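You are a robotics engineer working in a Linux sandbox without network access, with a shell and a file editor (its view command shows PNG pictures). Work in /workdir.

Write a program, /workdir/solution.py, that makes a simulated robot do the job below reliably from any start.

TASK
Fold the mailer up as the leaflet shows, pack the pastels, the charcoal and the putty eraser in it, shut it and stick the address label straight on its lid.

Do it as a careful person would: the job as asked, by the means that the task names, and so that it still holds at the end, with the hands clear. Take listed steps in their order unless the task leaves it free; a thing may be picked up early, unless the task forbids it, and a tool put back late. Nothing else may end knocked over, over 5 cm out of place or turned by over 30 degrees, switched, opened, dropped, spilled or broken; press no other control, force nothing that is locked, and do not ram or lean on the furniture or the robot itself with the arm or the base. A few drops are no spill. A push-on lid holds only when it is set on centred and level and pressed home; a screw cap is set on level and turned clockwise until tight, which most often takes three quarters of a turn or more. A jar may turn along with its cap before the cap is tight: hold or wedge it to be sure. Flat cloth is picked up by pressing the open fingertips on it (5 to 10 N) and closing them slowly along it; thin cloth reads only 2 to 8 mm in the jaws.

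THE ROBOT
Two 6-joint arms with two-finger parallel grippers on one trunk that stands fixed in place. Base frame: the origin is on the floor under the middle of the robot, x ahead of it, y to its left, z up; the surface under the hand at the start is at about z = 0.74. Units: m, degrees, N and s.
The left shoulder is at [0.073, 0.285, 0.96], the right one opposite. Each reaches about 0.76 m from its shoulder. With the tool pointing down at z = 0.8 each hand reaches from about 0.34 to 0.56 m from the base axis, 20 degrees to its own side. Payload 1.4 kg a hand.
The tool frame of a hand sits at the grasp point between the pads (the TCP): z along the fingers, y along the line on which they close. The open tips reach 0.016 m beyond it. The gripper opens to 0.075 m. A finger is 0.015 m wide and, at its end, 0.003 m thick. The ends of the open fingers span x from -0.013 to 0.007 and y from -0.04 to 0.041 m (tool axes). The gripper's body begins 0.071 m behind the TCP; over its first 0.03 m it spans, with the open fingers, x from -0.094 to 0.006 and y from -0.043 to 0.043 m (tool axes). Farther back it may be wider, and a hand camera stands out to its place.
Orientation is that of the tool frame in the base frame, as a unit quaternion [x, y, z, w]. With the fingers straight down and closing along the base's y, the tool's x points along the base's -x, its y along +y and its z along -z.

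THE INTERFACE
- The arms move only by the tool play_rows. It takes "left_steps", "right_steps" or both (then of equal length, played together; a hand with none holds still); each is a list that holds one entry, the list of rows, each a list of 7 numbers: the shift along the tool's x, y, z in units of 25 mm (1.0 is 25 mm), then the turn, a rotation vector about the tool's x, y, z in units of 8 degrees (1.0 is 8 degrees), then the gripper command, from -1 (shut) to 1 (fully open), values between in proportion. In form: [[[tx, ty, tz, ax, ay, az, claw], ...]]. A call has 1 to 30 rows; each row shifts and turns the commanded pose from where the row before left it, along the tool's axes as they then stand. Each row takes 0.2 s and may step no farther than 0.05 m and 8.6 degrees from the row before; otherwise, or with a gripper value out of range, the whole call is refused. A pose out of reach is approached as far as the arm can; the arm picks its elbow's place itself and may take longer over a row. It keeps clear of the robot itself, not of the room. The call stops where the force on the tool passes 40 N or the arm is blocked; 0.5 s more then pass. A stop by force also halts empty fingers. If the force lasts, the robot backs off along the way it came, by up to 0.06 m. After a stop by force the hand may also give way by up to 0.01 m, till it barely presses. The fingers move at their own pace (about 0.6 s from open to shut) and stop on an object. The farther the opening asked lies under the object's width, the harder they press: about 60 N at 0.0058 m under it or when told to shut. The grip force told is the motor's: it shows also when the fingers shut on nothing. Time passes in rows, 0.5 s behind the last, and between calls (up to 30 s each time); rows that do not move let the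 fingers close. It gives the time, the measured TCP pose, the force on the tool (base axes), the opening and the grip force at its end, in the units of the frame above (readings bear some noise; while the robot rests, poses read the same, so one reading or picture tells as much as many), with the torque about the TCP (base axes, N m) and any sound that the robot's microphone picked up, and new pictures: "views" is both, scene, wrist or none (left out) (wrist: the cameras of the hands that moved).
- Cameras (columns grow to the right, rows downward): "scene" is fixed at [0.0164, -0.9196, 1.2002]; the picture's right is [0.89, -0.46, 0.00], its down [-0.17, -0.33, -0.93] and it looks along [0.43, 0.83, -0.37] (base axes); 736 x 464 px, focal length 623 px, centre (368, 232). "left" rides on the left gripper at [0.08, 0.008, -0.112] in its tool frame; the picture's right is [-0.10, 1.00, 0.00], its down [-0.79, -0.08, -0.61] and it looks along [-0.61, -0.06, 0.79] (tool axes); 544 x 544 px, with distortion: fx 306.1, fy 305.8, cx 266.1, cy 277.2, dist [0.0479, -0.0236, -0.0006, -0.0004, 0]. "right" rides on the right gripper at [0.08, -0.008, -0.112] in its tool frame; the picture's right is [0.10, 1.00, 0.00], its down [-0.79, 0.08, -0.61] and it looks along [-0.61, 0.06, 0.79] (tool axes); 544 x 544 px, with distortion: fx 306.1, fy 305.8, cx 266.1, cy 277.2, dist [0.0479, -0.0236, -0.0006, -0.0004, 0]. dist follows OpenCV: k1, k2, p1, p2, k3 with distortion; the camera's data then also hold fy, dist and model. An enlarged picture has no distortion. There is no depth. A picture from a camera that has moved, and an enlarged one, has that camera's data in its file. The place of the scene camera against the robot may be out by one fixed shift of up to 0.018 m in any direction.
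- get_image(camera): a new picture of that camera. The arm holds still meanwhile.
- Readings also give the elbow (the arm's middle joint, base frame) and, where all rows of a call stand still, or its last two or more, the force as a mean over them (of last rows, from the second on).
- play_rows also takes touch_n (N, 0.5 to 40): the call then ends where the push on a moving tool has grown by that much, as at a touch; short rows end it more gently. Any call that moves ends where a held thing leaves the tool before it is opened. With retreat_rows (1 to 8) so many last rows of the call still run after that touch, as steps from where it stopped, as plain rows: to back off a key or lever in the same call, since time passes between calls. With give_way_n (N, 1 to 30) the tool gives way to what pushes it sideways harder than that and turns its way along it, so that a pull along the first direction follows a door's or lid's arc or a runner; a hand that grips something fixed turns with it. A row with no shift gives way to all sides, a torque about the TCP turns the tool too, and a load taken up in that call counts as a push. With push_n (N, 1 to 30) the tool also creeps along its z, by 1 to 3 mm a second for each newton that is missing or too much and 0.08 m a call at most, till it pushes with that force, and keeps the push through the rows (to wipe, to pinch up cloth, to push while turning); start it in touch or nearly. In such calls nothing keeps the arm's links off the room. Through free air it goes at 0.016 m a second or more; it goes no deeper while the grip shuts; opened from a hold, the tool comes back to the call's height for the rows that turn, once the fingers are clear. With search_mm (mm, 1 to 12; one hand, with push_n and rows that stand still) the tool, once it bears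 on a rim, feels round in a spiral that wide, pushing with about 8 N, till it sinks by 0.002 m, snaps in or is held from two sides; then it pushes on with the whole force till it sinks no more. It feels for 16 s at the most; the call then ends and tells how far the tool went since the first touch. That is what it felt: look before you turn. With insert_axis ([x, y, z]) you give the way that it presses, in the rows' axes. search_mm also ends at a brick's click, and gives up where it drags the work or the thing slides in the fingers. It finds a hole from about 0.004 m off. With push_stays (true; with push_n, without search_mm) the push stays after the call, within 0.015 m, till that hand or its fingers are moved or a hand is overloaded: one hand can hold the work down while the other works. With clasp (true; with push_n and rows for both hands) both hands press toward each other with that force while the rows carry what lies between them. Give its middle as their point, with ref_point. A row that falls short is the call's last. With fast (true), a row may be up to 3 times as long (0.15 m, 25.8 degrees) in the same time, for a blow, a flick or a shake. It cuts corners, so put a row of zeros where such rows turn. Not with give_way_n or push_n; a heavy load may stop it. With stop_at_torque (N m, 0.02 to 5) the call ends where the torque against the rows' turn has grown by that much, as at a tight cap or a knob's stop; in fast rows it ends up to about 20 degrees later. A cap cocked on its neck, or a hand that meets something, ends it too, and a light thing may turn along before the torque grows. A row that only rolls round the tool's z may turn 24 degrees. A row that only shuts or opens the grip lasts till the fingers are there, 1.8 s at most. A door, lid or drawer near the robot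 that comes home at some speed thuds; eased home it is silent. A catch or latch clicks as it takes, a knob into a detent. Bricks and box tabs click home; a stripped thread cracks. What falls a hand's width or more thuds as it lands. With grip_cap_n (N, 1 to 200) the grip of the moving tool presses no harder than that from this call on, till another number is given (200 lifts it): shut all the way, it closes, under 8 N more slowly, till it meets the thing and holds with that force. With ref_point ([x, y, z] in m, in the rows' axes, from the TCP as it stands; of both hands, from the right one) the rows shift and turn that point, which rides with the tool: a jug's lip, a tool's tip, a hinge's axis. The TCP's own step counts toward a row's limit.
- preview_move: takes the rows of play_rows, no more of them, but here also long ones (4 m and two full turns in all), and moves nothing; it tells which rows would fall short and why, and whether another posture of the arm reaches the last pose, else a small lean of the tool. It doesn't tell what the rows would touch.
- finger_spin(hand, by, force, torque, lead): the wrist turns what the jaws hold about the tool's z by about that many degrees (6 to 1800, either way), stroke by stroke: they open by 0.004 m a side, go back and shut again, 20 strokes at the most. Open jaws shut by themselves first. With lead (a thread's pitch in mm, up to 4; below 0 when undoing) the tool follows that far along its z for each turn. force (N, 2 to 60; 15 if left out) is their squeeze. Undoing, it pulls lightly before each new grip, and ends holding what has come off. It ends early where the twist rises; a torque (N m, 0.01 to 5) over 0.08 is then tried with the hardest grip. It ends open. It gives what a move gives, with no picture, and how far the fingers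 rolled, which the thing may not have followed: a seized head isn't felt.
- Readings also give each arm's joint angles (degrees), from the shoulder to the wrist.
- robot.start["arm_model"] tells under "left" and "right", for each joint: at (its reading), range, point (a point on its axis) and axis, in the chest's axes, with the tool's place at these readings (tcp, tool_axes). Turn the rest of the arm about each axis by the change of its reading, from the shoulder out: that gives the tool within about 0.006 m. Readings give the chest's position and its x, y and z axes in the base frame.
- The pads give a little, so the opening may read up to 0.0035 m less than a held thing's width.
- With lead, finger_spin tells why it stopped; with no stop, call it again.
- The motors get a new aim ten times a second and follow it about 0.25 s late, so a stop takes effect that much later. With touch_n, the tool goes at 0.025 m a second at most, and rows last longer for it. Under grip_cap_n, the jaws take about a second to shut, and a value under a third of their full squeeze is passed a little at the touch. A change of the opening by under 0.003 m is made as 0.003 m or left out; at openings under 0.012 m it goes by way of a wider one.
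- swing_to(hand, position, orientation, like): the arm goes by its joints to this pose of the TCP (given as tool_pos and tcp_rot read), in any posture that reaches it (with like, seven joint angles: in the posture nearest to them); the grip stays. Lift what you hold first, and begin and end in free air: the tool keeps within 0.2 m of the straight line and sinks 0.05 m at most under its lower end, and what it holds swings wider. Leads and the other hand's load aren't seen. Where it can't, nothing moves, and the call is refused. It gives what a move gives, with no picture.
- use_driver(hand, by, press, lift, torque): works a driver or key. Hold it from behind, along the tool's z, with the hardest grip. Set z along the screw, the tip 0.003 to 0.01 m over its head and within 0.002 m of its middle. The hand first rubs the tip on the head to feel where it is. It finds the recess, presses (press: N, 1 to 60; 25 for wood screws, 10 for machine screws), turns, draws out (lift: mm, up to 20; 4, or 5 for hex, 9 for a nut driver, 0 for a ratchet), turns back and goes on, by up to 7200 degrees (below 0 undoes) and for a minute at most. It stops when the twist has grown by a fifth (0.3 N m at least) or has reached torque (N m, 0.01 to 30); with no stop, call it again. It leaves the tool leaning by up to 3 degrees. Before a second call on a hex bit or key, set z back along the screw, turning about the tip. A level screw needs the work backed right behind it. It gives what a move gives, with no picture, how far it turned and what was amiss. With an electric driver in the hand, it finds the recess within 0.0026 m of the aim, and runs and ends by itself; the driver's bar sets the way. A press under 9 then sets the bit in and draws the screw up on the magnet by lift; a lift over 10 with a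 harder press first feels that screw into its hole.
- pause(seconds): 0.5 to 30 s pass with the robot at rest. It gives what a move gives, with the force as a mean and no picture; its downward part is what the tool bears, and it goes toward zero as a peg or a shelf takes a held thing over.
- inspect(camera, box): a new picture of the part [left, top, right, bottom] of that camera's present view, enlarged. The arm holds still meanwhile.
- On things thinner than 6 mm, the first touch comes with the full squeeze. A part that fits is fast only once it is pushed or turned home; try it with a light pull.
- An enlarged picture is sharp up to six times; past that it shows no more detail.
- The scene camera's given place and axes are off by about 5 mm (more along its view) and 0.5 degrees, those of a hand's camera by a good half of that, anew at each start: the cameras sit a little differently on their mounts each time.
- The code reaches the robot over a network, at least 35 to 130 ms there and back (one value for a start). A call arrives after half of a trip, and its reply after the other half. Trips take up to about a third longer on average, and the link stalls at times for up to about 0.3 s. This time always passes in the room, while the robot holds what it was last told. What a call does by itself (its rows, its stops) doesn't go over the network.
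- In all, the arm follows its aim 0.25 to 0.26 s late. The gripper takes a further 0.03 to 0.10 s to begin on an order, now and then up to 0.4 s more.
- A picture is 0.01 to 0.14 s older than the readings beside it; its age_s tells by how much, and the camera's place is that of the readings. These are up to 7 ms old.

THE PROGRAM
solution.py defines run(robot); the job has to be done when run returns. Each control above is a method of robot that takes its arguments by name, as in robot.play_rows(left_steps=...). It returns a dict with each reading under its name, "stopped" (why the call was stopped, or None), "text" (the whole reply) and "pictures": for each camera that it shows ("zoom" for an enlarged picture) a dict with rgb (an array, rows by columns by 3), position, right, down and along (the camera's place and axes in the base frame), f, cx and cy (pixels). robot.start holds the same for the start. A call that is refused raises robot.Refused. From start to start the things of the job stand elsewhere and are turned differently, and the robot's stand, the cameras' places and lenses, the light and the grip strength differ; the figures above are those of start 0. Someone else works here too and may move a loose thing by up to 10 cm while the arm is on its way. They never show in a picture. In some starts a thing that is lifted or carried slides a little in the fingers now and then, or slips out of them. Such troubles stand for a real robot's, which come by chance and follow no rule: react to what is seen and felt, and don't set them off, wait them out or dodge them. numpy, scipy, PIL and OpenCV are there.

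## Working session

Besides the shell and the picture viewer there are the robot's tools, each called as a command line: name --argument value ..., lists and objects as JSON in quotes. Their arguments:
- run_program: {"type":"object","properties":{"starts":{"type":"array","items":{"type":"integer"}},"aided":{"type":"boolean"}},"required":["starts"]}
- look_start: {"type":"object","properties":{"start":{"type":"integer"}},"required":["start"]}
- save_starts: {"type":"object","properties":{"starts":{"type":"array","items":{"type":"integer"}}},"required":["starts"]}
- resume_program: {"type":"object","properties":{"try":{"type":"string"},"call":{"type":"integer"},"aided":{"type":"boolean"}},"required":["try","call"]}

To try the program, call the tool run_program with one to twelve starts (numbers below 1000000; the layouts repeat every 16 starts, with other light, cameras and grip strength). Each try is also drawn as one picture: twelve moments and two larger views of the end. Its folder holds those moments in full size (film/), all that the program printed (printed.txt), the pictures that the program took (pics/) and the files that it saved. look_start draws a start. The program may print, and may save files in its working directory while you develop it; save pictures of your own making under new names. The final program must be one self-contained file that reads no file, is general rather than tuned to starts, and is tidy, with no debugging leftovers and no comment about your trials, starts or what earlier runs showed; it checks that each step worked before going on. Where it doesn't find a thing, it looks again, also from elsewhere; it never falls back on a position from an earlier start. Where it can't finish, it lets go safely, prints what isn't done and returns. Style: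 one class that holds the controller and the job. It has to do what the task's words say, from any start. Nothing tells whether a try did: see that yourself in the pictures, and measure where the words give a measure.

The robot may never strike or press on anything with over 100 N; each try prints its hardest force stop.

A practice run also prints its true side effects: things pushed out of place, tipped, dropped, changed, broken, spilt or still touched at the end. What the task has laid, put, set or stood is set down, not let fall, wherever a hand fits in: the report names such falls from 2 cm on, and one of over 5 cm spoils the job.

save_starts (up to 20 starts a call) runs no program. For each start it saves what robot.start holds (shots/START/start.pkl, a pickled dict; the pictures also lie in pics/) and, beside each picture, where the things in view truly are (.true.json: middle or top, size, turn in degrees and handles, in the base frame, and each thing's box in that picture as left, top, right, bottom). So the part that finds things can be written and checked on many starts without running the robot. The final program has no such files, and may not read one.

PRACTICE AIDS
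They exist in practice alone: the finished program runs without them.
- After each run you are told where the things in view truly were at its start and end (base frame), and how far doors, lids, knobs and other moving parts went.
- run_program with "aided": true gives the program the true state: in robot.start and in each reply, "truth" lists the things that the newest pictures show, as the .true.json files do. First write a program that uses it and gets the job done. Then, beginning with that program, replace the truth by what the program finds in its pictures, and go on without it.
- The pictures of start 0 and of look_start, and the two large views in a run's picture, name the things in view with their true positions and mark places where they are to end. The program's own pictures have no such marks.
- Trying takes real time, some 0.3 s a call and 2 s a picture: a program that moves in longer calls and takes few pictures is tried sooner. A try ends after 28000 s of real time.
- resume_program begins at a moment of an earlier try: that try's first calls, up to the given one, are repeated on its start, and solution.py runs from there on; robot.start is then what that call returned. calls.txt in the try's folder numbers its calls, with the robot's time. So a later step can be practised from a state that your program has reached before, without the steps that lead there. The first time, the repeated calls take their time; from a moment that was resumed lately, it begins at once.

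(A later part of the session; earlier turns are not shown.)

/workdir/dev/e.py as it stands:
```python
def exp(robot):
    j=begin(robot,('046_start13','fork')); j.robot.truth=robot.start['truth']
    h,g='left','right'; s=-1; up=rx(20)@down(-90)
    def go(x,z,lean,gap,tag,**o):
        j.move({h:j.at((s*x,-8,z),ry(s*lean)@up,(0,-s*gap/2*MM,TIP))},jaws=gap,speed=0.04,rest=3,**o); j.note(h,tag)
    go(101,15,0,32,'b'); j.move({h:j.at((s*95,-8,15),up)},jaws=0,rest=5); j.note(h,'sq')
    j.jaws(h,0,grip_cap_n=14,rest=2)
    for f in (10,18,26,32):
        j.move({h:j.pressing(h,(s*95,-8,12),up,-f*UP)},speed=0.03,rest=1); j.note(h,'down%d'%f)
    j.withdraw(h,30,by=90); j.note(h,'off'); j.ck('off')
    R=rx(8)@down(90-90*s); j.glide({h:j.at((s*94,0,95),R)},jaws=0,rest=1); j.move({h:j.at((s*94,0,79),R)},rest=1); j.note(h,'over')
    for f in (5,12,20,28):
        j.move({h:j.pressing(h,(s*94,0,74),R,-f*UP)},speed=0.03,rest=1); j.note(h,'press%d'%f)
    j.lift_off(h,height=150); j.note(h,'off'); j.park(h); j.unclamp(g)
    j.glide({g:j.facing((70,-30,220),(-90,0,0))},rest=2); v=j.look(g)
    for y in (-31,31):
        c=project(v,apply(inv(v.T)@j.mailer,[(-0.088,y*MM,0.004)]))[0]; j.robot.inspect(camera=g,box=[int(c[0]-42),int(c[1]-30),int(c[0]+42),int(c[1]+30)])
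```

```bash
cd /workdir && wc -l dev/*.py && cat b.sh z.sh
```

```text
   117 dev/art.py
    17 dev/cal1.py
    30 dev/cal2.py
    24 dev/cal3.py
    45 dev/cal4.py
    41 dev/caldes.py
   243 dev/ctl.py
    90 dev/dbg.py
    59 dev/dry.py
    17 dev/e.py
   346 dev/fold.py
   448 dev/geo.py
    30 dev/geo1.py
    49 dev/geo2.py
    19 dev/hv.py
    29 dev/lay.py
    71 dev/lib0.py
    13 dev/mont.py
    19 dev/o1.py
     7 dev/o2.py
    36 dev/r2.py
     7 dev/r3.py
    20 dev/roll1.py
    82 dev/sim.py
    22 dev/t1.py
     9 dev/t2.py
   127 dev/vis0.py
    20 dev/vt.py
  2037 total
./mk.sh dev/geo.py dev/art.py dev/ctl.py dev/fold.py dev/dbg.py dev/e.py
#!/bin/bash
cd /workdir; D=$(./last.sh); echo $D; cat $D/log.txt; F=$(ls $D/pics/*zoom.png 2>/dev/null); [ -n "$F" ] && python3 dev/mont.py ${1:-2} ${2:-600} $F
```

```bash
cd /workdir && cat dev/ctl.py
```

```text
# ---------------------------------------------------------------- the job

PARKED = np.array([-8, 4, 101, 73, 90, -8.0])
SURVEY = np.array([(0, 21, 103, 67, 51, -8), (27, -18, 144, -1, 81, 26), (72, 7, 120, 52, 134, -43),
                   (57, 53, 52, 76, 104, -74), (63, 38, 62, 78, 130, 66)], float)
POINT = np.array([0, 0, TIP])
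UP = np.array([0, 0, 1.0])
# The way of the fingertip that rolls a side in: its place across the mailer and above the table (mm),
# the hand's lean, the opening (mm) and the push (N). The other finger backs the outer wall.
ROLL = np.array([(251, 3, 0, 0, 0, 0), (232, 4, 6, 0, -2, 0), (215, 14, 18, 0, -2, 0), (202, 38, 32, 0, -2, 1),
                 (182, 65, 35, 0, -2, 1), (157, 90, 30, 0, -2.5, 1), (127, 105, 25, 0, -2.5, 1),
                 (102, 106, 25, 20, -2.5, -1), (80, 94, 25, 66, -1.5, -4), (62, 77, 25, 58, -1, -5),
                 (56, 58, 14, 49, 0, -5), (64, 40, 4, 38, 0, -4), (78, 32, 0, 23, 0, -2), (92, 32, 0, 0, 0, 0)], float)
LID_GRIP = {h: grip_on("lid", (s * 76, 184), (-s * 0.77, -0.64), (s, 0)) for h, s in SIDE.items()}


class Unfinished(Exception):
    pass


class Job:
    def __init__(self, robot):
        self.robot = robot
        self.reply = robot.start
        chest = np.array(robot.start["chest position"])
        self.chain = {h: make_chain(robot.start["arm_model"][h], chest) for h in HANDS}
        self.errors = {h: ERROR_MEAN.copy() for h in HANDS}
        self.mount = dict(MOUNTS)
        self.heading = {h: np.zeros(6) for h in HANDS}
        self.claw = {h: 1.0 for h in HANDS}
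        self.command, self.aimed, self.goal = {}, {}, {}
        for h in HANDS:
            self.resync(h)
        self.mailer = self.carrier = None
        self.angles = {}

    # ------------------------------------------------------------ readings

    def joints(self, h):
        return np.array(self.reply[h + "_joint angles"])[JOINTS]

    def read_pose(self, h):
        return pose(self.reply[h + "_tool_pos"], Rotation.from_quat(self.reply[h + "_tcp_rot"]).as_matrix())

    def gap(self, h):
        return self.reply[h + "_finger_gap"]

    def force(self, h):
        return np.array(self.reply[h + "_wrist_force"])

    def hand(self, h):
        """Where the hand truly is."""
        q, chain = self.joints(h), self.chain[h]
        return self.read_pose(h) @ inv(forward(chain, q)[0]) @ self.posed(h, q - PLAY * self.heading[h])

    def posed(self, h, q):
        return true_forward(self.chain[h], self.errors[h], q)

    def tip(self, h, local=POINT):
        """A point of the hand in the mailer's frame, in millimetres."""
        return apply(inv(self.mailer) @ self.hand(h), local) / MM

    def take(self, reply):
        before = {h: self.joints(h) for h in HANDS}
        self.reply = reply
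        for h in HANDS:
            moved = self.joints(h) - before[h]
            self.heading[h] = np.clip(self.heading[h] + moved / 0.15 * (np.abs(moved) > 0.15), -1, 1)
        if self.carrier:
            h, grip = self.carrier
            T = self.hand(h) @ grip
            self.mailer = flat_pose(T[0, 3], T[1, 3], yaw_of(T))

    def attach(self, h):
        """From now on the mailer is taken to move with this hand."""
        self.carrier = h, inv(self.hand(h)) @ self.mailer

    def resync(self, h):
        self.command[h], self.aimed[h], self.goal[h] = self.read_pose(h), self.joints(h), self.hand(h)

    # ------------------------------------------------------------ motion

    def at(self, point, R, local=POINT):
        """The hand's pose with its point `local` on `point` (mm) and turned by R, both in the mailer's frame."""
        return self.mailer @ hand_at(np.array(point, float) * MM, R, local)

    def posture(self, h, goal):
        q, margin = any_inverse(self.chain[h], self.errors[h], goal)
        if margin < 0.5:
            raise Unfinished(f"the {h} hand can't reach {np.round(goal[:3, 3], 3)}: {np.round(q)}")
        return q

    def pressing(self, h, point, R, force, local=POINT, moment=(0, 0, 0)):
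        """As `at`, but so far beyond that the soft joints push there with `force` and twist with `moment`."""
        q = self.posture(h, self.at(point, R, local))
        T, points, axes = forward(self.chain[h], q)
        M = self.mailer[:3, :3]
        torque = np.cross(axes, apply(T, local) - points) @ M @ force + axes @ M @ moment
        return self.posed(h, q + np.degrees(torque / STIFFNESS))

    def move(self, paths, speed=0.15, rest=0, jaws=None, **options):
        """Takes each hand through its poses, in step with the other; `jaws` is the opening (mm), or one for each pose."""
        paths = {h: [p] if isinstance(p, np.ndarray) else list(p) for h, p in paths.items()}
        legs = max(map(len, paths.values()))
        paths = {h: [self.goal[h]] + p + p[-1:] * (legs - len(p)) for h, p in paths.items()}
        goals, marks = {h: [] for h in paths}, []
        for i in range(legs):
            steps = [untwist(inv(p[i]) @ p[i + 1]) for p in paths.values()]
            n = max(max(np.linalg.norm(s[:3]) / (0.2 * speed), np.degrees(np.linalg.norm(s[3:])) / 7.5) for s in steps)
            n = max(1, int(np.ceil(n - 1e-6)))
            marks.append(n + (marks[-1] if marks else -1))
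            for h, p in paths.items():
                goals[h] += [blend(p[i], p[i + 1], k / n) for k in range(1, n)] + [p[i + 1]]
        plans = {h: self.plan(h, g + g[-1:] * rest) for h, g in goals.items()}
        rows = {}
        for h, (steps, self.command[h], self.aimed[h]) in plans.items():
            claws = self.claw[h] if jaws is None else np.clip(np.divide(jaws, 37.5) - 1, -1, 1)
            claws = np.interp(range(len(steps)), marks, np.broadcast_to(claws, legs))
            self.goal[h], self.claw[h] = goals[h][-1], float(claws[-1])
            rows[h] = [np.r_[s[:3] / 0.025, np.degrees(s[3:]) / 8, claw].tolist() for s, claw in zip(steps, claws)]
        for i in range(0, len(steps), 30):
            self.take(self.robot.play_rows(**{h + "_steps": [r[i:i + 30]] for h, r in rows.items()}, **options))
            if self.reply["stopped"] or "out of reach" in self.reply["text"]:
                for h in HANDS if "measured one" in self.reply["text"] else rows:
                    self.resync(h)
                return False
        return True

    def plan(self, h, goals):
        command, q, steps = self.command[h], self.aimed[h], []
        for goal in goals:
            q, margin = inverse(self.chain[h], self.errors[h], goal, q)
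            if margin < 0.3:
                raise Unfinished(f"the {h} hand can't reach {np.round(goal[:3, 3], 3)}: {np.round(q)}")
            T = forward(self.chain[h], q)[0]
            steps.append(untwist(inv(command) @ T))
            command = T
        return steps, command, q

    def glide(self, goals, **options):
        """Takes each hand by its joints to a pose or a posture."""
        ends = {h: g if g.ndim == 1 else self.posture(h, g) for h, g in goals.items()}
        n = max(int(np.abs(q - self.aimed[h]).max() / 4.5) + 1 for h, q in ends.items())
        return self.move({h: [self.posed(h, k) for k in np.linspace(self.aimed[h], q, n + 1)[1:]]
                          for h, q in ends.items()}, speed=0.24, **options)

    def jaws(self, h, opening, **options):
        self.move({h: self.goal[h]}, jaws=opening, **options)

    def rise(self, *hands, height=0.94):
        self.move({h: shifted(self.goal[h], (0, 0, max(0.0, height - self.goal[h][2, 3]))) for h in hands})

    def park(self, *hands):
        self.glide({h: PARKED for h in hands})

    def settle(self, h, goal, within=1.0 * MM, tries=3, local=POINT):
        """Shifts the command until the fingertips rest at `goal`."""
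        for _ in range(tries):
            miss = apply(goal, local) - apply(self.hand(h), local)
            if np.linalg.norm(miss) < within:
                break
            self.move({h: shifted(self.goal[h], miss)}, rest=1)

    # ------------------------------------------------------------ seeing

    def look(self, h):
        view = make_view(self.robot.get_image(camera=h)["pictures"][h])
        view.hand, view.gap, view.q = h, self.gap(h), self.joints(h) - PLAY * self.heading[h]
        view.slip = view.T @ inv(MOUNTS[h]) @ inv(forward(self.chain[h], self.joints(h))[0])
        view.T = view.slip @ self.posed(h, view.q) @ self.mount[h]
        hide(view, [apply(inv(self.mount[h]), hull) for hull in hand_hulls(view.gap)], 6)
        g = OTHER[h]
        joints = forward(self.chain[g], self.joints(g))[1]
        links = [(self.hand(g), hull) for hull in hand_hulls(self.gap(g)) + WRIST_HULLS]
        links += [(np.eye(4), np.vstack([joints[i] + BALL, joints[i + 1] + BALL])) for i in (2, 3)]
        hide(view, [apply(inv(view.T) @ T, hull) for T, hull in links], 8)
        return view

    def facing(self, eye, target):
        """The hand's pose that shows `target` from `eye` (mm) in the part of the picture that the fingers leave free."""
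        R = aim(np.subtract(target, eye), -UP) @ ry(15)
        return self.at(eye, R, MOUNTS["left"][:3, 3] * (1, 0, 1))

    def overlook(self, h):
        """Brings the hand's camera to where it sees the whole mailer."""
        self.glide({h: self.facing((SIDE[h] * 120, -150, 315), (0, 20, 45))}, jaws=75, rest=2)

    def locate(self, h, **doubt):
        """Learns the mailer's place and shape from the hand's camera; the named creases may stand anywhere in a range."""
        view = self.look(h)
        fit = fit_mailer(view, self.mailer, self.angles, doubt, [name for name, angle in self.angles.items() if abs(angle) > 3])
        self.seen(view, fit, doubt)
        if fit and fit.share > 0.5:
            self.mailer, self.angles = fit.mailer, fit.angles
            if self.carrier:
                self.attach(self.carrier[0])
            return fit

    def survey(self):
        """Looks at the flat blank from many postures to learn where it and the hands truly are."""
        views = []
        self.rise(*HANDS)
        self.park(*HANDS)
        for h in HANDS:
            for i, q in enumerate(SURVEY):
                self.glide({h: q}, jaws=0 if i == 3 else 75, rest=2)
                view = self.look(h)
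                view.blank, view.information, share = fit_blank(view, find_blank(view)[0])
                log(h, i, 'fit %.2f' % share)
                if share > 0.7:
                    views.append(view)
            self.park(h)
        log('res', self.calibrate(views))

    def calibrate(self, views):
        """Fits the arms' errors and the blank's place to the pictures of the flat blank."""
        n = len(ERROR_MEAN)
        for h in HANDS:
            self.mount[h] = fit_mount(h, [v for v in views if v.hand == h])
        noise = np.diag(np.array([0.4 * MM] * 3 + [0.002] * 3) ** 2)
        roots = [np.linalg.inv(np.linalg.cholesky(9 * np.linalg.inv(v.information) + noise)) for v in views]

        def residual(x):
            parts = []
            for v, root in zip(views, roots):
                errors = x[:n] if v.hand == "left" else x[n:2 * n]
                camera = v.slip @ true_forward(self.chain[v.hand], errors, v.q) @ self.mount[v.hand]
                parts.append(root @ untwist(inv(camera) @ flat_pose(*x[-3:]) @ inv(v.blank)))
            return np.concatenate(parts)

        seen = views[-1].T @ views[-1].blank
        place = [seen[0, 3], seen[1, 3], yaw_of(seen)]
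        x = prior = np.r_[ERROR_MEAN, ERROR_MEAN, place]
        spread = np.r_[ERROR_SPREAD, ERROR_SPREAD, 0.1, 0.1, 20]
        for scale in (200, 20, 4):
            x, _, r = solve(residual, x, prior, spread, scale, sigma=1, rounds=2)
        self.errors, self.mailer = {"left": x[:n], "right": x[n:2 * n]}, flat_pose(*x[-3:])
        for h in HANDS:
            self.goal[h] = self.posed(h, self.aimed[h])
        log('prior', np.round(((x - prior) / spread)[:-3], 1))
        return np.abs(r).reshape(-1, 6).max(1)
```

```bash
cd /workdir && cat dev/fold.py
```

```text
    # ------------------------------------------------------------ ways to handle card

    def crease(self, name):
        """A crease's frame (mm) in the mailer's: x along it, y toward its flap when flat, z to the inner side."""
        panel = PANELS[name]
        frame = panel_poses(self.angles)[panel.parent] @ pose(
            panel.pivot, np.column_stack([panel.axis, np.cross(UP, panel.axis), UP]))
        return pose(frame[:3, 3] / MM, frame[:3, :3])

    def hover(self, h, point, R, height=110, **options):
        self.glide({h: self.at((point[0], point[1], height), R)}, **options)

    def hold(self, h, point, R, force=22, height=110):
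        """Pins the mailer to the table with the shut fingertips."""
        self.hover(h, point, R, height, jaws=0)
        self.move({h: self.at((*point, 10), R)}, rest=1)
        self.move({h: [self.at((*point, 2), R), self.pressing(h, (*point, 3), R, (0, 0, -force))]}, speed=0.04)
        self.pin = np.array([*point, 3.0])
        self.note(h, 'hold')

    def lift_off(self, *hands, height=110):
        """Takes the load off the hands, then lifts them straight up."""
        rests = {h: self.hand(h) for h in hands}
        self.move({h: [shifted(T, (0, 0, 5 * MM)), shifted(T, (0, 0, TABLE + height * MM - apply(T, POINT)[2]))]
                   for h, T in rests.items()})

    def toward_pin(self, point, force, most=0.6):
        """The force, with its level part turned toward the finger that holds the mailer so that this won't spin."""
        level, way = force * (1, 1, 0), unit((self.pin - point) * (1, 1, 0))
        side = np.cross(UP, level)
        return force + side * np.clip(way @ side / max(way @ level, 1e-6), -most, most)

    def drag(self, goal):
        """Slides the flat blank to `goal` under a fingertip of each hand."""
        spots = {h: np.array([SIDE[h] * 130, -20, 3.0]) for h in HANDS}
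        R = {h: ry(SIDE[h] * 10) @ rx(5) @ down(-90) for h in HANDS}
        self.glide({h: self.at(spots[h] + (0, 0, 100), R[h]) for h in HANDS}, jaws=0)
        self.move({h: self.at(spots[h] + (0, 0, 7), R[h]) for h in HANDS}, rest=1)
        self.move({h: self.pressing(h, spots[h], R[h], (0, 0, -9)) for h in HANDS}, speed=0.04)
        start, paths, touch = self.mailer, {h: [] for h in HANDS}, {h: self.tip(h) * MM for h in HANDS}
        for u in np.linspace(0, 1, 6):
            self.mailer = blend(start, goal, u)
            for h in HANDS:
                way = (apply(goal, spots[h] * MM) - apply(start, spots[h] * MM)) @ self.mailer[:3, :3]
                pull = 6 * way / max(np.linalg.norm(way), 10 * MM)
                paths[h].append(self.pressing(h, spots[h], R[h], pull + (0, 0, -9)))
        self.move(paths, speed=0.08, rest=1)
        for _ in range(5):
            miss = {h: (apply(goal, touch[h]) - apply(self.hand(h), POINT)) * (1, 1, 0) for h in HANDS}
            if max(map(np.linalg.norm, miss.values())) < 3 * MM:
                break
            self.move({h: shifted(self.goal[h], miss[h]) for h in HANDS}, speed=0.05)
        self.lift_off(*HANDS)

    def pry(self, h, name, along, edge, upright, rise, clear=3.0, squeeze=12, press=26, shove=8):
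        """Lifts a flat flap with one hand: a fingertip pins the card at the crease, the other squeezes the flap's
        cut edge, and the hand rolls about the first."""
        C, gap = self.crease(name), min(edge + 5, 74)
        axis, out = C[:3, 0], C[:3, 1]
        side = np.sign(upright[:, 1] @ out)
        corner = -0.007 * np.sign(upright[2, 0]) * (abs(upright[2, 0]) > 0.1)
        outer, R = np.array([corner, side * gap / 2 * MM, TIP]), turn(axis, -3) @ upright
        foot = apply(C, (along, edge + clear, -1.5))
        self.glide({h: self.at(foot + 100 * UP, rx(15) @ R, outer)}, jaws=gap)
        self.move({h: self.at(foot + 30 * UP, R, outer)}, rest=2)
        self.locate(h)
        over = self.at(foot + 7 * UP, R, outer)
        self.move({h: over}, rest=1)
        self.settle(h, over, local=outer)
        self.note(h, 'over', outer)
        middle = outer * (1, 0, 1)
        spot = apply(inv(self.mailer) @ self.goal[h], middle) / MM * (1, 1, 0) + 1.5 * UP
        self.move({h: [self.at(spot, R, middle), self.pressing(h, spot, R, -press * UP, middle)]}, speed=0.03)
        self.note(h, 'down', outer)
        self.move({h: self.pressing(h, spot, R, -press * UP - shove * out, moment=press * 8 * MM * axis, local=middle)}, rest=1)
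        self.jaws(h, gap - 20, grip_cap_n=squeeze, rest=5)
        inner = np.array([corner, -side * self.gap(h) / 2, TIP])
        pin = self.tip(h, inner) * (1, 1, 0) + 3 * UP
        self.note(h, 'pinned', inner)
        angles = np.linspace(0, rise, 7)[1:]
        self.turning({h: [self.pressing(h, pin, turn(axis, angle) @ R, -press * UP, inner,
                                        crease_moment(name, angle) * axis) for angle in angles]},
                     [{name: angle} for angle in angles], speed=0.06)
        self.note(h, 'pried', inner)
        self.dwell(h, 'held', 8)
        self.angles[name] = 13

    def hook(self, h, name, along, edge, upright, end, depth=12):
        """Hooks the shut fingers behind the edge of a flap that stands a little up, and pulls it up to `end`."""
        C, begin = self.crease(name), self.angles[name]
        axis, out = C[:3, 0], C[:3, 1]

        def behind(angle, off=0.0):
            roll = turn(axis, np.interp(angle, (begin, 40, 100), (0, 3, 55)))
            point = apply(C @ pose(R=rx(angle)), (along, edge, -1.5)) + roll @ ((3.5 + off) * out - depth * UP)
            return point + UP * max(0, 3 - point[2]), roll @ upright

        point, R = behind(begin, 2)
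        self.hover(h, point, R, height=70, jaws=0)
        self.move({h: self.at(point + 35 * UP, R)}, rest=2)
        self.locate(h, **{name: (0, 40)})
        begin = self.angles[name]
        point, R = behind(begin, 2)
        self.move({h: self.at(point + 20 * UP, R)}, rest=1)
        self.settle(h, self.at(point + 20 * UP, R))
        self.move({h: self.at(point, R)}, speed=0.05, rest=1)
        self.note(h, 'behind')
        angles, path = np.linspace(begin, end, 11), []
        for angle in angles:
            point, R = behind(angle)
            pull = max(crease_moment(name, angle, begin) / (edge * MM), 2)
            force = C[:3, :3] @ rx(angle) @ (0, -pull * np.interp(angle, (70, 100), (1, 2)), pull)
            path.append(self.pressing(h, point, R, self.toward_pin(point, force, np.interp(angle, (70, 100), (0.6, 0)))))
        self.turning({h: path}, [{name: angle} for angle in angles], speed=0.06)
        self.note(h, 'hooked')
        return np.linalg.norm(apply(self.goal[h], POINT) - apply(self.hand(h), POINT)) > 20 * MM

    def turning(self, paths, states, **options):
        """Moves the hands while the creases pass through these states."""
        self.move(paths, **options)
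        self.angles.update(states[-1])

    def withdraw(self, h, opening, by=50):
        """Unloads the hand, opens it and draws it back along its fingers."""
        T = self.hand(h)
        self.move({h: T @ pose((0, 0, -2 * MM))}, jaws=opening, grip_cap_n=200, rest=2)
        self.move({h: T @ pose((0, 0, -by * MM))})

    def fold(self, h, name, along, edge, upright, end, leans=(0, 20)):
        """Gets under a flap that stands a little up and carries it round to the angle `end`."""
        C = self.crease(name)
        out = C[:3, 1]
        self.hover(h, apply(C, (along, edge + 10, 0)), turn(C[:3, 0], -leans[0]) @ upright, jaws=0, rest=2)
        self.locate(h, **{name: (0, 60)})
        begin = self.angles[name]
        depth = min(15.0, edge * np.sin(np.radians(begin)) - 2)
        path, angles = [], np.linspace(begin, end, int((end - begin) / 9) + 2)
        for angle in angles:
            flap = C @ pose(R=rx(angle))
            R = turn(C[:3, 0], -np.interp(angle, (begin, 70), leans)) @ upright
            slant = np.radians(max(80 - angle, 0))
            point = apply(flap, (along, edge - depth * np.cos(slant), -3.5 - depth * np.sin(slant)))
            force = flap[:3, :3] @ (0, -2, crease_moment(name, angle, begin) / ((edge - depth / 2) * MM))
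            path.append(self.pressing(h, point, R, self.toward_pin(point, force)))
            if angle == begin:
                self.move({h: [self.at(point + 13 * out + 15 * UP, R), self.at(point + 11 * out, R)]})
        self.turning({h: path}, [{name: angle} for angle in angles], speed=0.08)
        self.dwell(h, 'folded')
        back = [apply(C @ pose(R=rx(angle)), (along, reach, -3.5)) for angle, reach in
                ((end - 20, edge - depth + 3), (end - 45, edge), (end - 65, edge + 25))]
        self.turning({h: [self.at(point, R) for point in back]},
                     [{name: angle} for angle in (end - 20, end - 45, 0.6 * end)], speed=0.1)
        self.note(h, 'let go')

    def dwell(self, h, tag, seconds=20):
        self.note(h, tag)
        self.take(self.robot.pause(seconds=seconds))
        self.note(h, tag)

    def held(self, grip, **angles):
        """The hand's pose in the mailer's frame (mm) when it has `grip` and the creases stand at `angles`."""
        T = panel_poses({**self.angles, **angles})[grip.panel] @ grip.pose
        return T[:3, 3] / MM, T[:3, :3]

    def pinch(self, h, grip, opening=45, offset=(0, 0, 0), **angles):
        """Comes down along a flap and takes it by its faces."""
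        point, R = self.held(grip, **angles)
        self.glide({h: self.at(point + offset - 100 * R[:, 2], R)}, jaws=opening)
        self.move({h: self.at(point + offset, R)}, rest=1)
        self.note(h, 'astride')
        self.turning({h: [self.at(point, R)]}, [angles], jaws=0, speed=0.04, rest=3)
        self.note(h, 'pinched')

    def against(self, name, angle, spot, R, off=0.0):
        """Where the shut fingertips are when they lie against a flap's outer face at `spot` of the flat blank."""
        P = panel_poses({**self.angles, name: angle})[name]
        ribs = RIBS @ R.T @ P[:3, :3] + np.array([*spot, 0]) * MM
        over = inside(PANELS[name].shape, ribs[:, :2])
        return apply(P, (spot[0] * MM, spot[1] * MM, -ribs[over, 2].max() - off * MM)) / MM, P[:3, 2]

    def push_round(self, h, name, spot, turned, end, way_in):
        """Pushes a flap that stands in the air round its crease and holds it there till the fold has set."""
        rest, C = self.angles.get(name, 0), self.crease(name)
        radius = np.linalg.norm(np.cross(np.array([*spot, 1.5]) * MM - PANELS[name].pivot, PANELS[name].axis))
        start = self.against(name, rest, spot, turned(rest), off=15)[0]
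        self.glide({h: self.at(start + way_in, turned(rest))}, jaws=0)
        self.move({h: self.at(start, turned(rest))}, rest=1)
        self.note(h, 'behind')
        angles, path = np.linspace(rest, end, int((end - rest) / 10) + 2), []
        for angle in angles:
            point, normal = self.against(name, angle, spot, turned(angle))
            path.append(self.pressing(h, point, turned(angle), normal * crease_moment(name, angle, rest) / radius))
        self.turning({h: path}, [{name: angle} for angle in angles], speed=0.08)
        for _ in range(3):
            miss = (point - self.tip(h)) @ normal
            self.note(h, 'miss %.0f' % miss)
            if miss < 2:
                break
            self.move({h: shifted(self.goal[h], self.mailer[:3, :3] @ normal * min(1.5 * miss, 12) * MM)}, speed=0.05)
        self.dwell(h, 'bent')
        angles = np.linspace(end, 0.6 * end - 15, 6)[1:]
        self.turning({h: [self.at(self.against(name, angle, spot, turned(angle))[0], turned(angle)) for angle in angles]},
                     [{name: max(angle, 0.6 * end)} for angle in angles])
        self.move({h: self.goal[h] @ pose((0, 0, -50 * MM))})
        self.note(h, 'let go')

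    def clamp(self, h, press=18):
        """Holds the mailer by its front wall and presses it to the table."""
        s = SIDE[h]
        grip = grip_on("front", (s * 45, -105), (-s * 0.42, 0.91), (s, 0))
        self.pinch(h, grip, offset=self.held(grip)[0] - self.held(grip, front=89)[0], front=89)
        self.mailer = self.home
        self.move({h: self.at(*self.held(grip))}, speed=0.06, rest=1)
        self.move({h: self.pressing(h, *self.held(grip), -press * UP)}, speed=0.04)
        self.attach(h)
        self.pin = self.held(grip)[0]
        self.note(h, 'clamped')

    def unclamp(self, h, park=True):
        self.carrier = None
        self.withdraw(h, 40, by=60)
        if park:
            self.park(h)

    def leave(self, h, height=150):
        self.lift_off(h, height=height)
        self.park(h)

    # ------------------------------------------------------------ the steps

    def lift_front(self, h):
        s = SIDE[h]
        self.pry(h, "front", -s * 40, 70.3, ry(s * 25) @ down(90 - 90 * s), 41, squeeze=9, shove=0)
        self.withdraw(h, 75, by=25)
        self.glide({h: self.at((s * 60, -90, 130), down(90 - 90 * s))})
        self.park(h)

    def back_wall(self, h):
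        """One hand pulls the wall upright by its ear; the other then takes the lid by a wing and bends the wall over."""
        g, s = OTHER[h], SIDE[h]
        self.pry(h, "back", s * 108, 67.6, down(90 - 90 * s), 38)
        self.withdraw(h, 75, by=45)
        self.hook(h, "back", s * 116, 67, ry(s * 25) @ down(90 - 90 * s), 104)
        self.unclamp(g)
        self.angles["back"] = begin = 98
        self.note(h, 'alone')
        self.pinch(g, LID_GRIP[g], 75)
        self.move({g: self.propping(g, begin, 0, 50, 12), h: self.hand(h) @ pose((0, 0, -3 * MM))}, speed=0.05)
        self.move({h: self.goal[h] @ pose((0, 0, -40 * MM))})
        self.leave(h, 170)
        self.note(g, 'has it')
        states = np.linspace((begin, 0), (139, -30), 6)[1:]
        self.turning({g: [self.propping(g, a, b, 0.55 * a, 14) for a, b in states]},
                     [{"back": a, "lid": b} for a, b in states], speed=0.06)
        self.dwell(g, 'bent')
        states = np.linspace((139, -30), (88, -24), 6)[1:]
        self.turning({g: [self.propping(g, a, b, 84, 10) for a, b in states]},
                     [{"back": a, "lid": b} for a, b in states], speed=0.06, rest=2)
        self.note(g, 'propped')

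    def propping(self, h, back, lid, rest, weight):
        """The pose in which a hand that pinches the lid holds the back wall at an angle and presses it to the table."""
        point, R = self.held(LID_GRIP[h], back=back, lid=lid)
        wall, hinge = crease_moment("back", back, rest), crease_moment("lid", lid)
        arm = rx(back) @ (0, 0.0711, 0)
        force = np.array([0, (-weight * arm[1] - wall + hinge) / arm[2], -weight])
        moment = np.array([hinge, 0, 0]) - np.cross(point * MM - arm - (point[0] * MM, 0.059, 0), force)
        return self.pressing(h, point, R, force, moment=moment)

    def true_up(self, h, **doubt):
        """Looks at the back wall, which the other hand holds, and has that hand set it upright."""
        g = OTHER[h]
        for _ in range(4):
            self.side_view(h, back=(50, 115), lid=(-40, 30), **doubt)
            miss = self.angles["back"] - 88.5
            if abs(miss) < 2.5:
                break
            self.move({g: shifted(self.goal[g], self.mailer[:3, 1] * np.clip(miss, -12, 12) * MM)}, speed=0.04)

    def front_wall(self, h):
        g, s = OTHER[h], SIDE[h]
        self.hold(g, (-s * 42, 24), rx(5) @ ry(-s * 38) @ down(90 + 90 * s), height=110)
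        self.fold(h, "front", -s * 32, 70.3, ry(s * 30) @ down(90 - 90 * s), 153)
        self.leave(h, 130)
        self.leave(g, 130)

    def side_view(self, h, **doubt):
        self.glide({h: self.facing((SIDE[h] * 260, -110, 270), (SIDE[h] * 90, 0, 35))}, rest=2)
        return self.locate(h, **doubt)

    def front_ear(self, h):
        s, name = SIDE[h], "fear" + h[0].upper()
        self.side_view(h, **{name: (-50, 110)})
        self.push_round(h, name, (s * 135, -85), lambda angle: rx(np.interp(angle, (0, 120), (10, 0)))
                        @ ry(s * 35) @ down(-90 + 35 * s), 143, (s * 40, 0, 60))
        self.lift_off(h, height=120)
        self.side_view(h, **{name: (-50, 110)})
        self.park(h)

    def back_ear(self, h, look):
        s, name = SIDE[h], "bear" + h[0].upper()

        def turned(angle):
            swing, out, forward = (np.interp(angle, (-15, 25, 70, 120), k)
                                   for k in ((-20, -5, 30, 55), (52, 56, 45, 45), (-8, 18, 32, 24)))
            return rx(forward) @ ry(s * out) @ down(-90 + s * swing)

        look(h, **{name: (-50, 110)})
        self.push_round(h, name, (s * 134, 97), turned, 140, (s * 45, -5, 15))
        self.lift_off(h, height=120)
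        look(h, **{name: (-50, 110)})
        self.park(h)

    def free_lid(self, h):
        self.carrier = None
        T, out = self.hand(h), self.mailer[:3, 0] * SIDE[h]
        self.move({h: T}, jaws=75, rest=3)
        upright = self.at(*self.held(LID_GRIP[h], back=88, lid=-8))
        self.move({h: [shifted(blend(T, pose(T[:3, 3], upright[:3, :3]), u), (out * 95 + 35 * UP) * MM * u) for u in (0.5, 1)]})
        self.note(h, 'freed')
        self.park(h)

    def side_wall(self, h):
        """Pries the inner wall's end up, rolls the side over the ears and pinches it home."""
        s, tag = SIDE[h], h[0].upper()
        names, y, upright = [part + tag for part in ("outer", "top", "inner")], -8, rx(20) @ down(-90)
        self.pry(h, names[2], -s * y, 68, upright, 42)
        self.withdraw(h, 75, by=30)
        self.hover(h, (s * 235, y), upright, height=100, jaws=0, rest=2)
        self.locate(h, **{names[2]: (0, 40)})
        start = self.at((s * ROLL[0, 0], y, ROLL[0, 1] + 3), upright)
        self.move({h: shifted(start, 30 * MM * UP)}, grip_cap_n=200)
        self.move({h: start}, speed=0.06, rest=1)
        self.settle(h, start, within=1.5 * MM, tries=2)
        self.note(h, 'behind')
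        path = [self.pressing(h, (s * x, y, z + 2), ry(s * lean) @ upright, np.array([s * push, 0, lift]), (0, s * gap / 2 * MM, TIP))
                for x, z, lean, gap, push, lift in ROLL[1:]]
        states = [dict(zip(names, k)) for k in ((0, 0, 16), (0, 8, 25), (3, 20, 30), (24, 18, 25), (43, 18, 25), (61, 19, 25), (71, 22, 28),
                                                (75, 41, 35), (82, 55, 43), (76, 64, 60), (84, 71, 72), (88, 78, 83), (90, 90, 90))]
        self.turning({h: path}, states, jaws=list(ROLL[1:, 3]), speed=0.04, rest=4)
        self.note(h, 'squeezed')
        self.withdraw(h, 30, by=80)
        self.note(h, 'let go')
        self.side_view(h)
        self.park(h)
```

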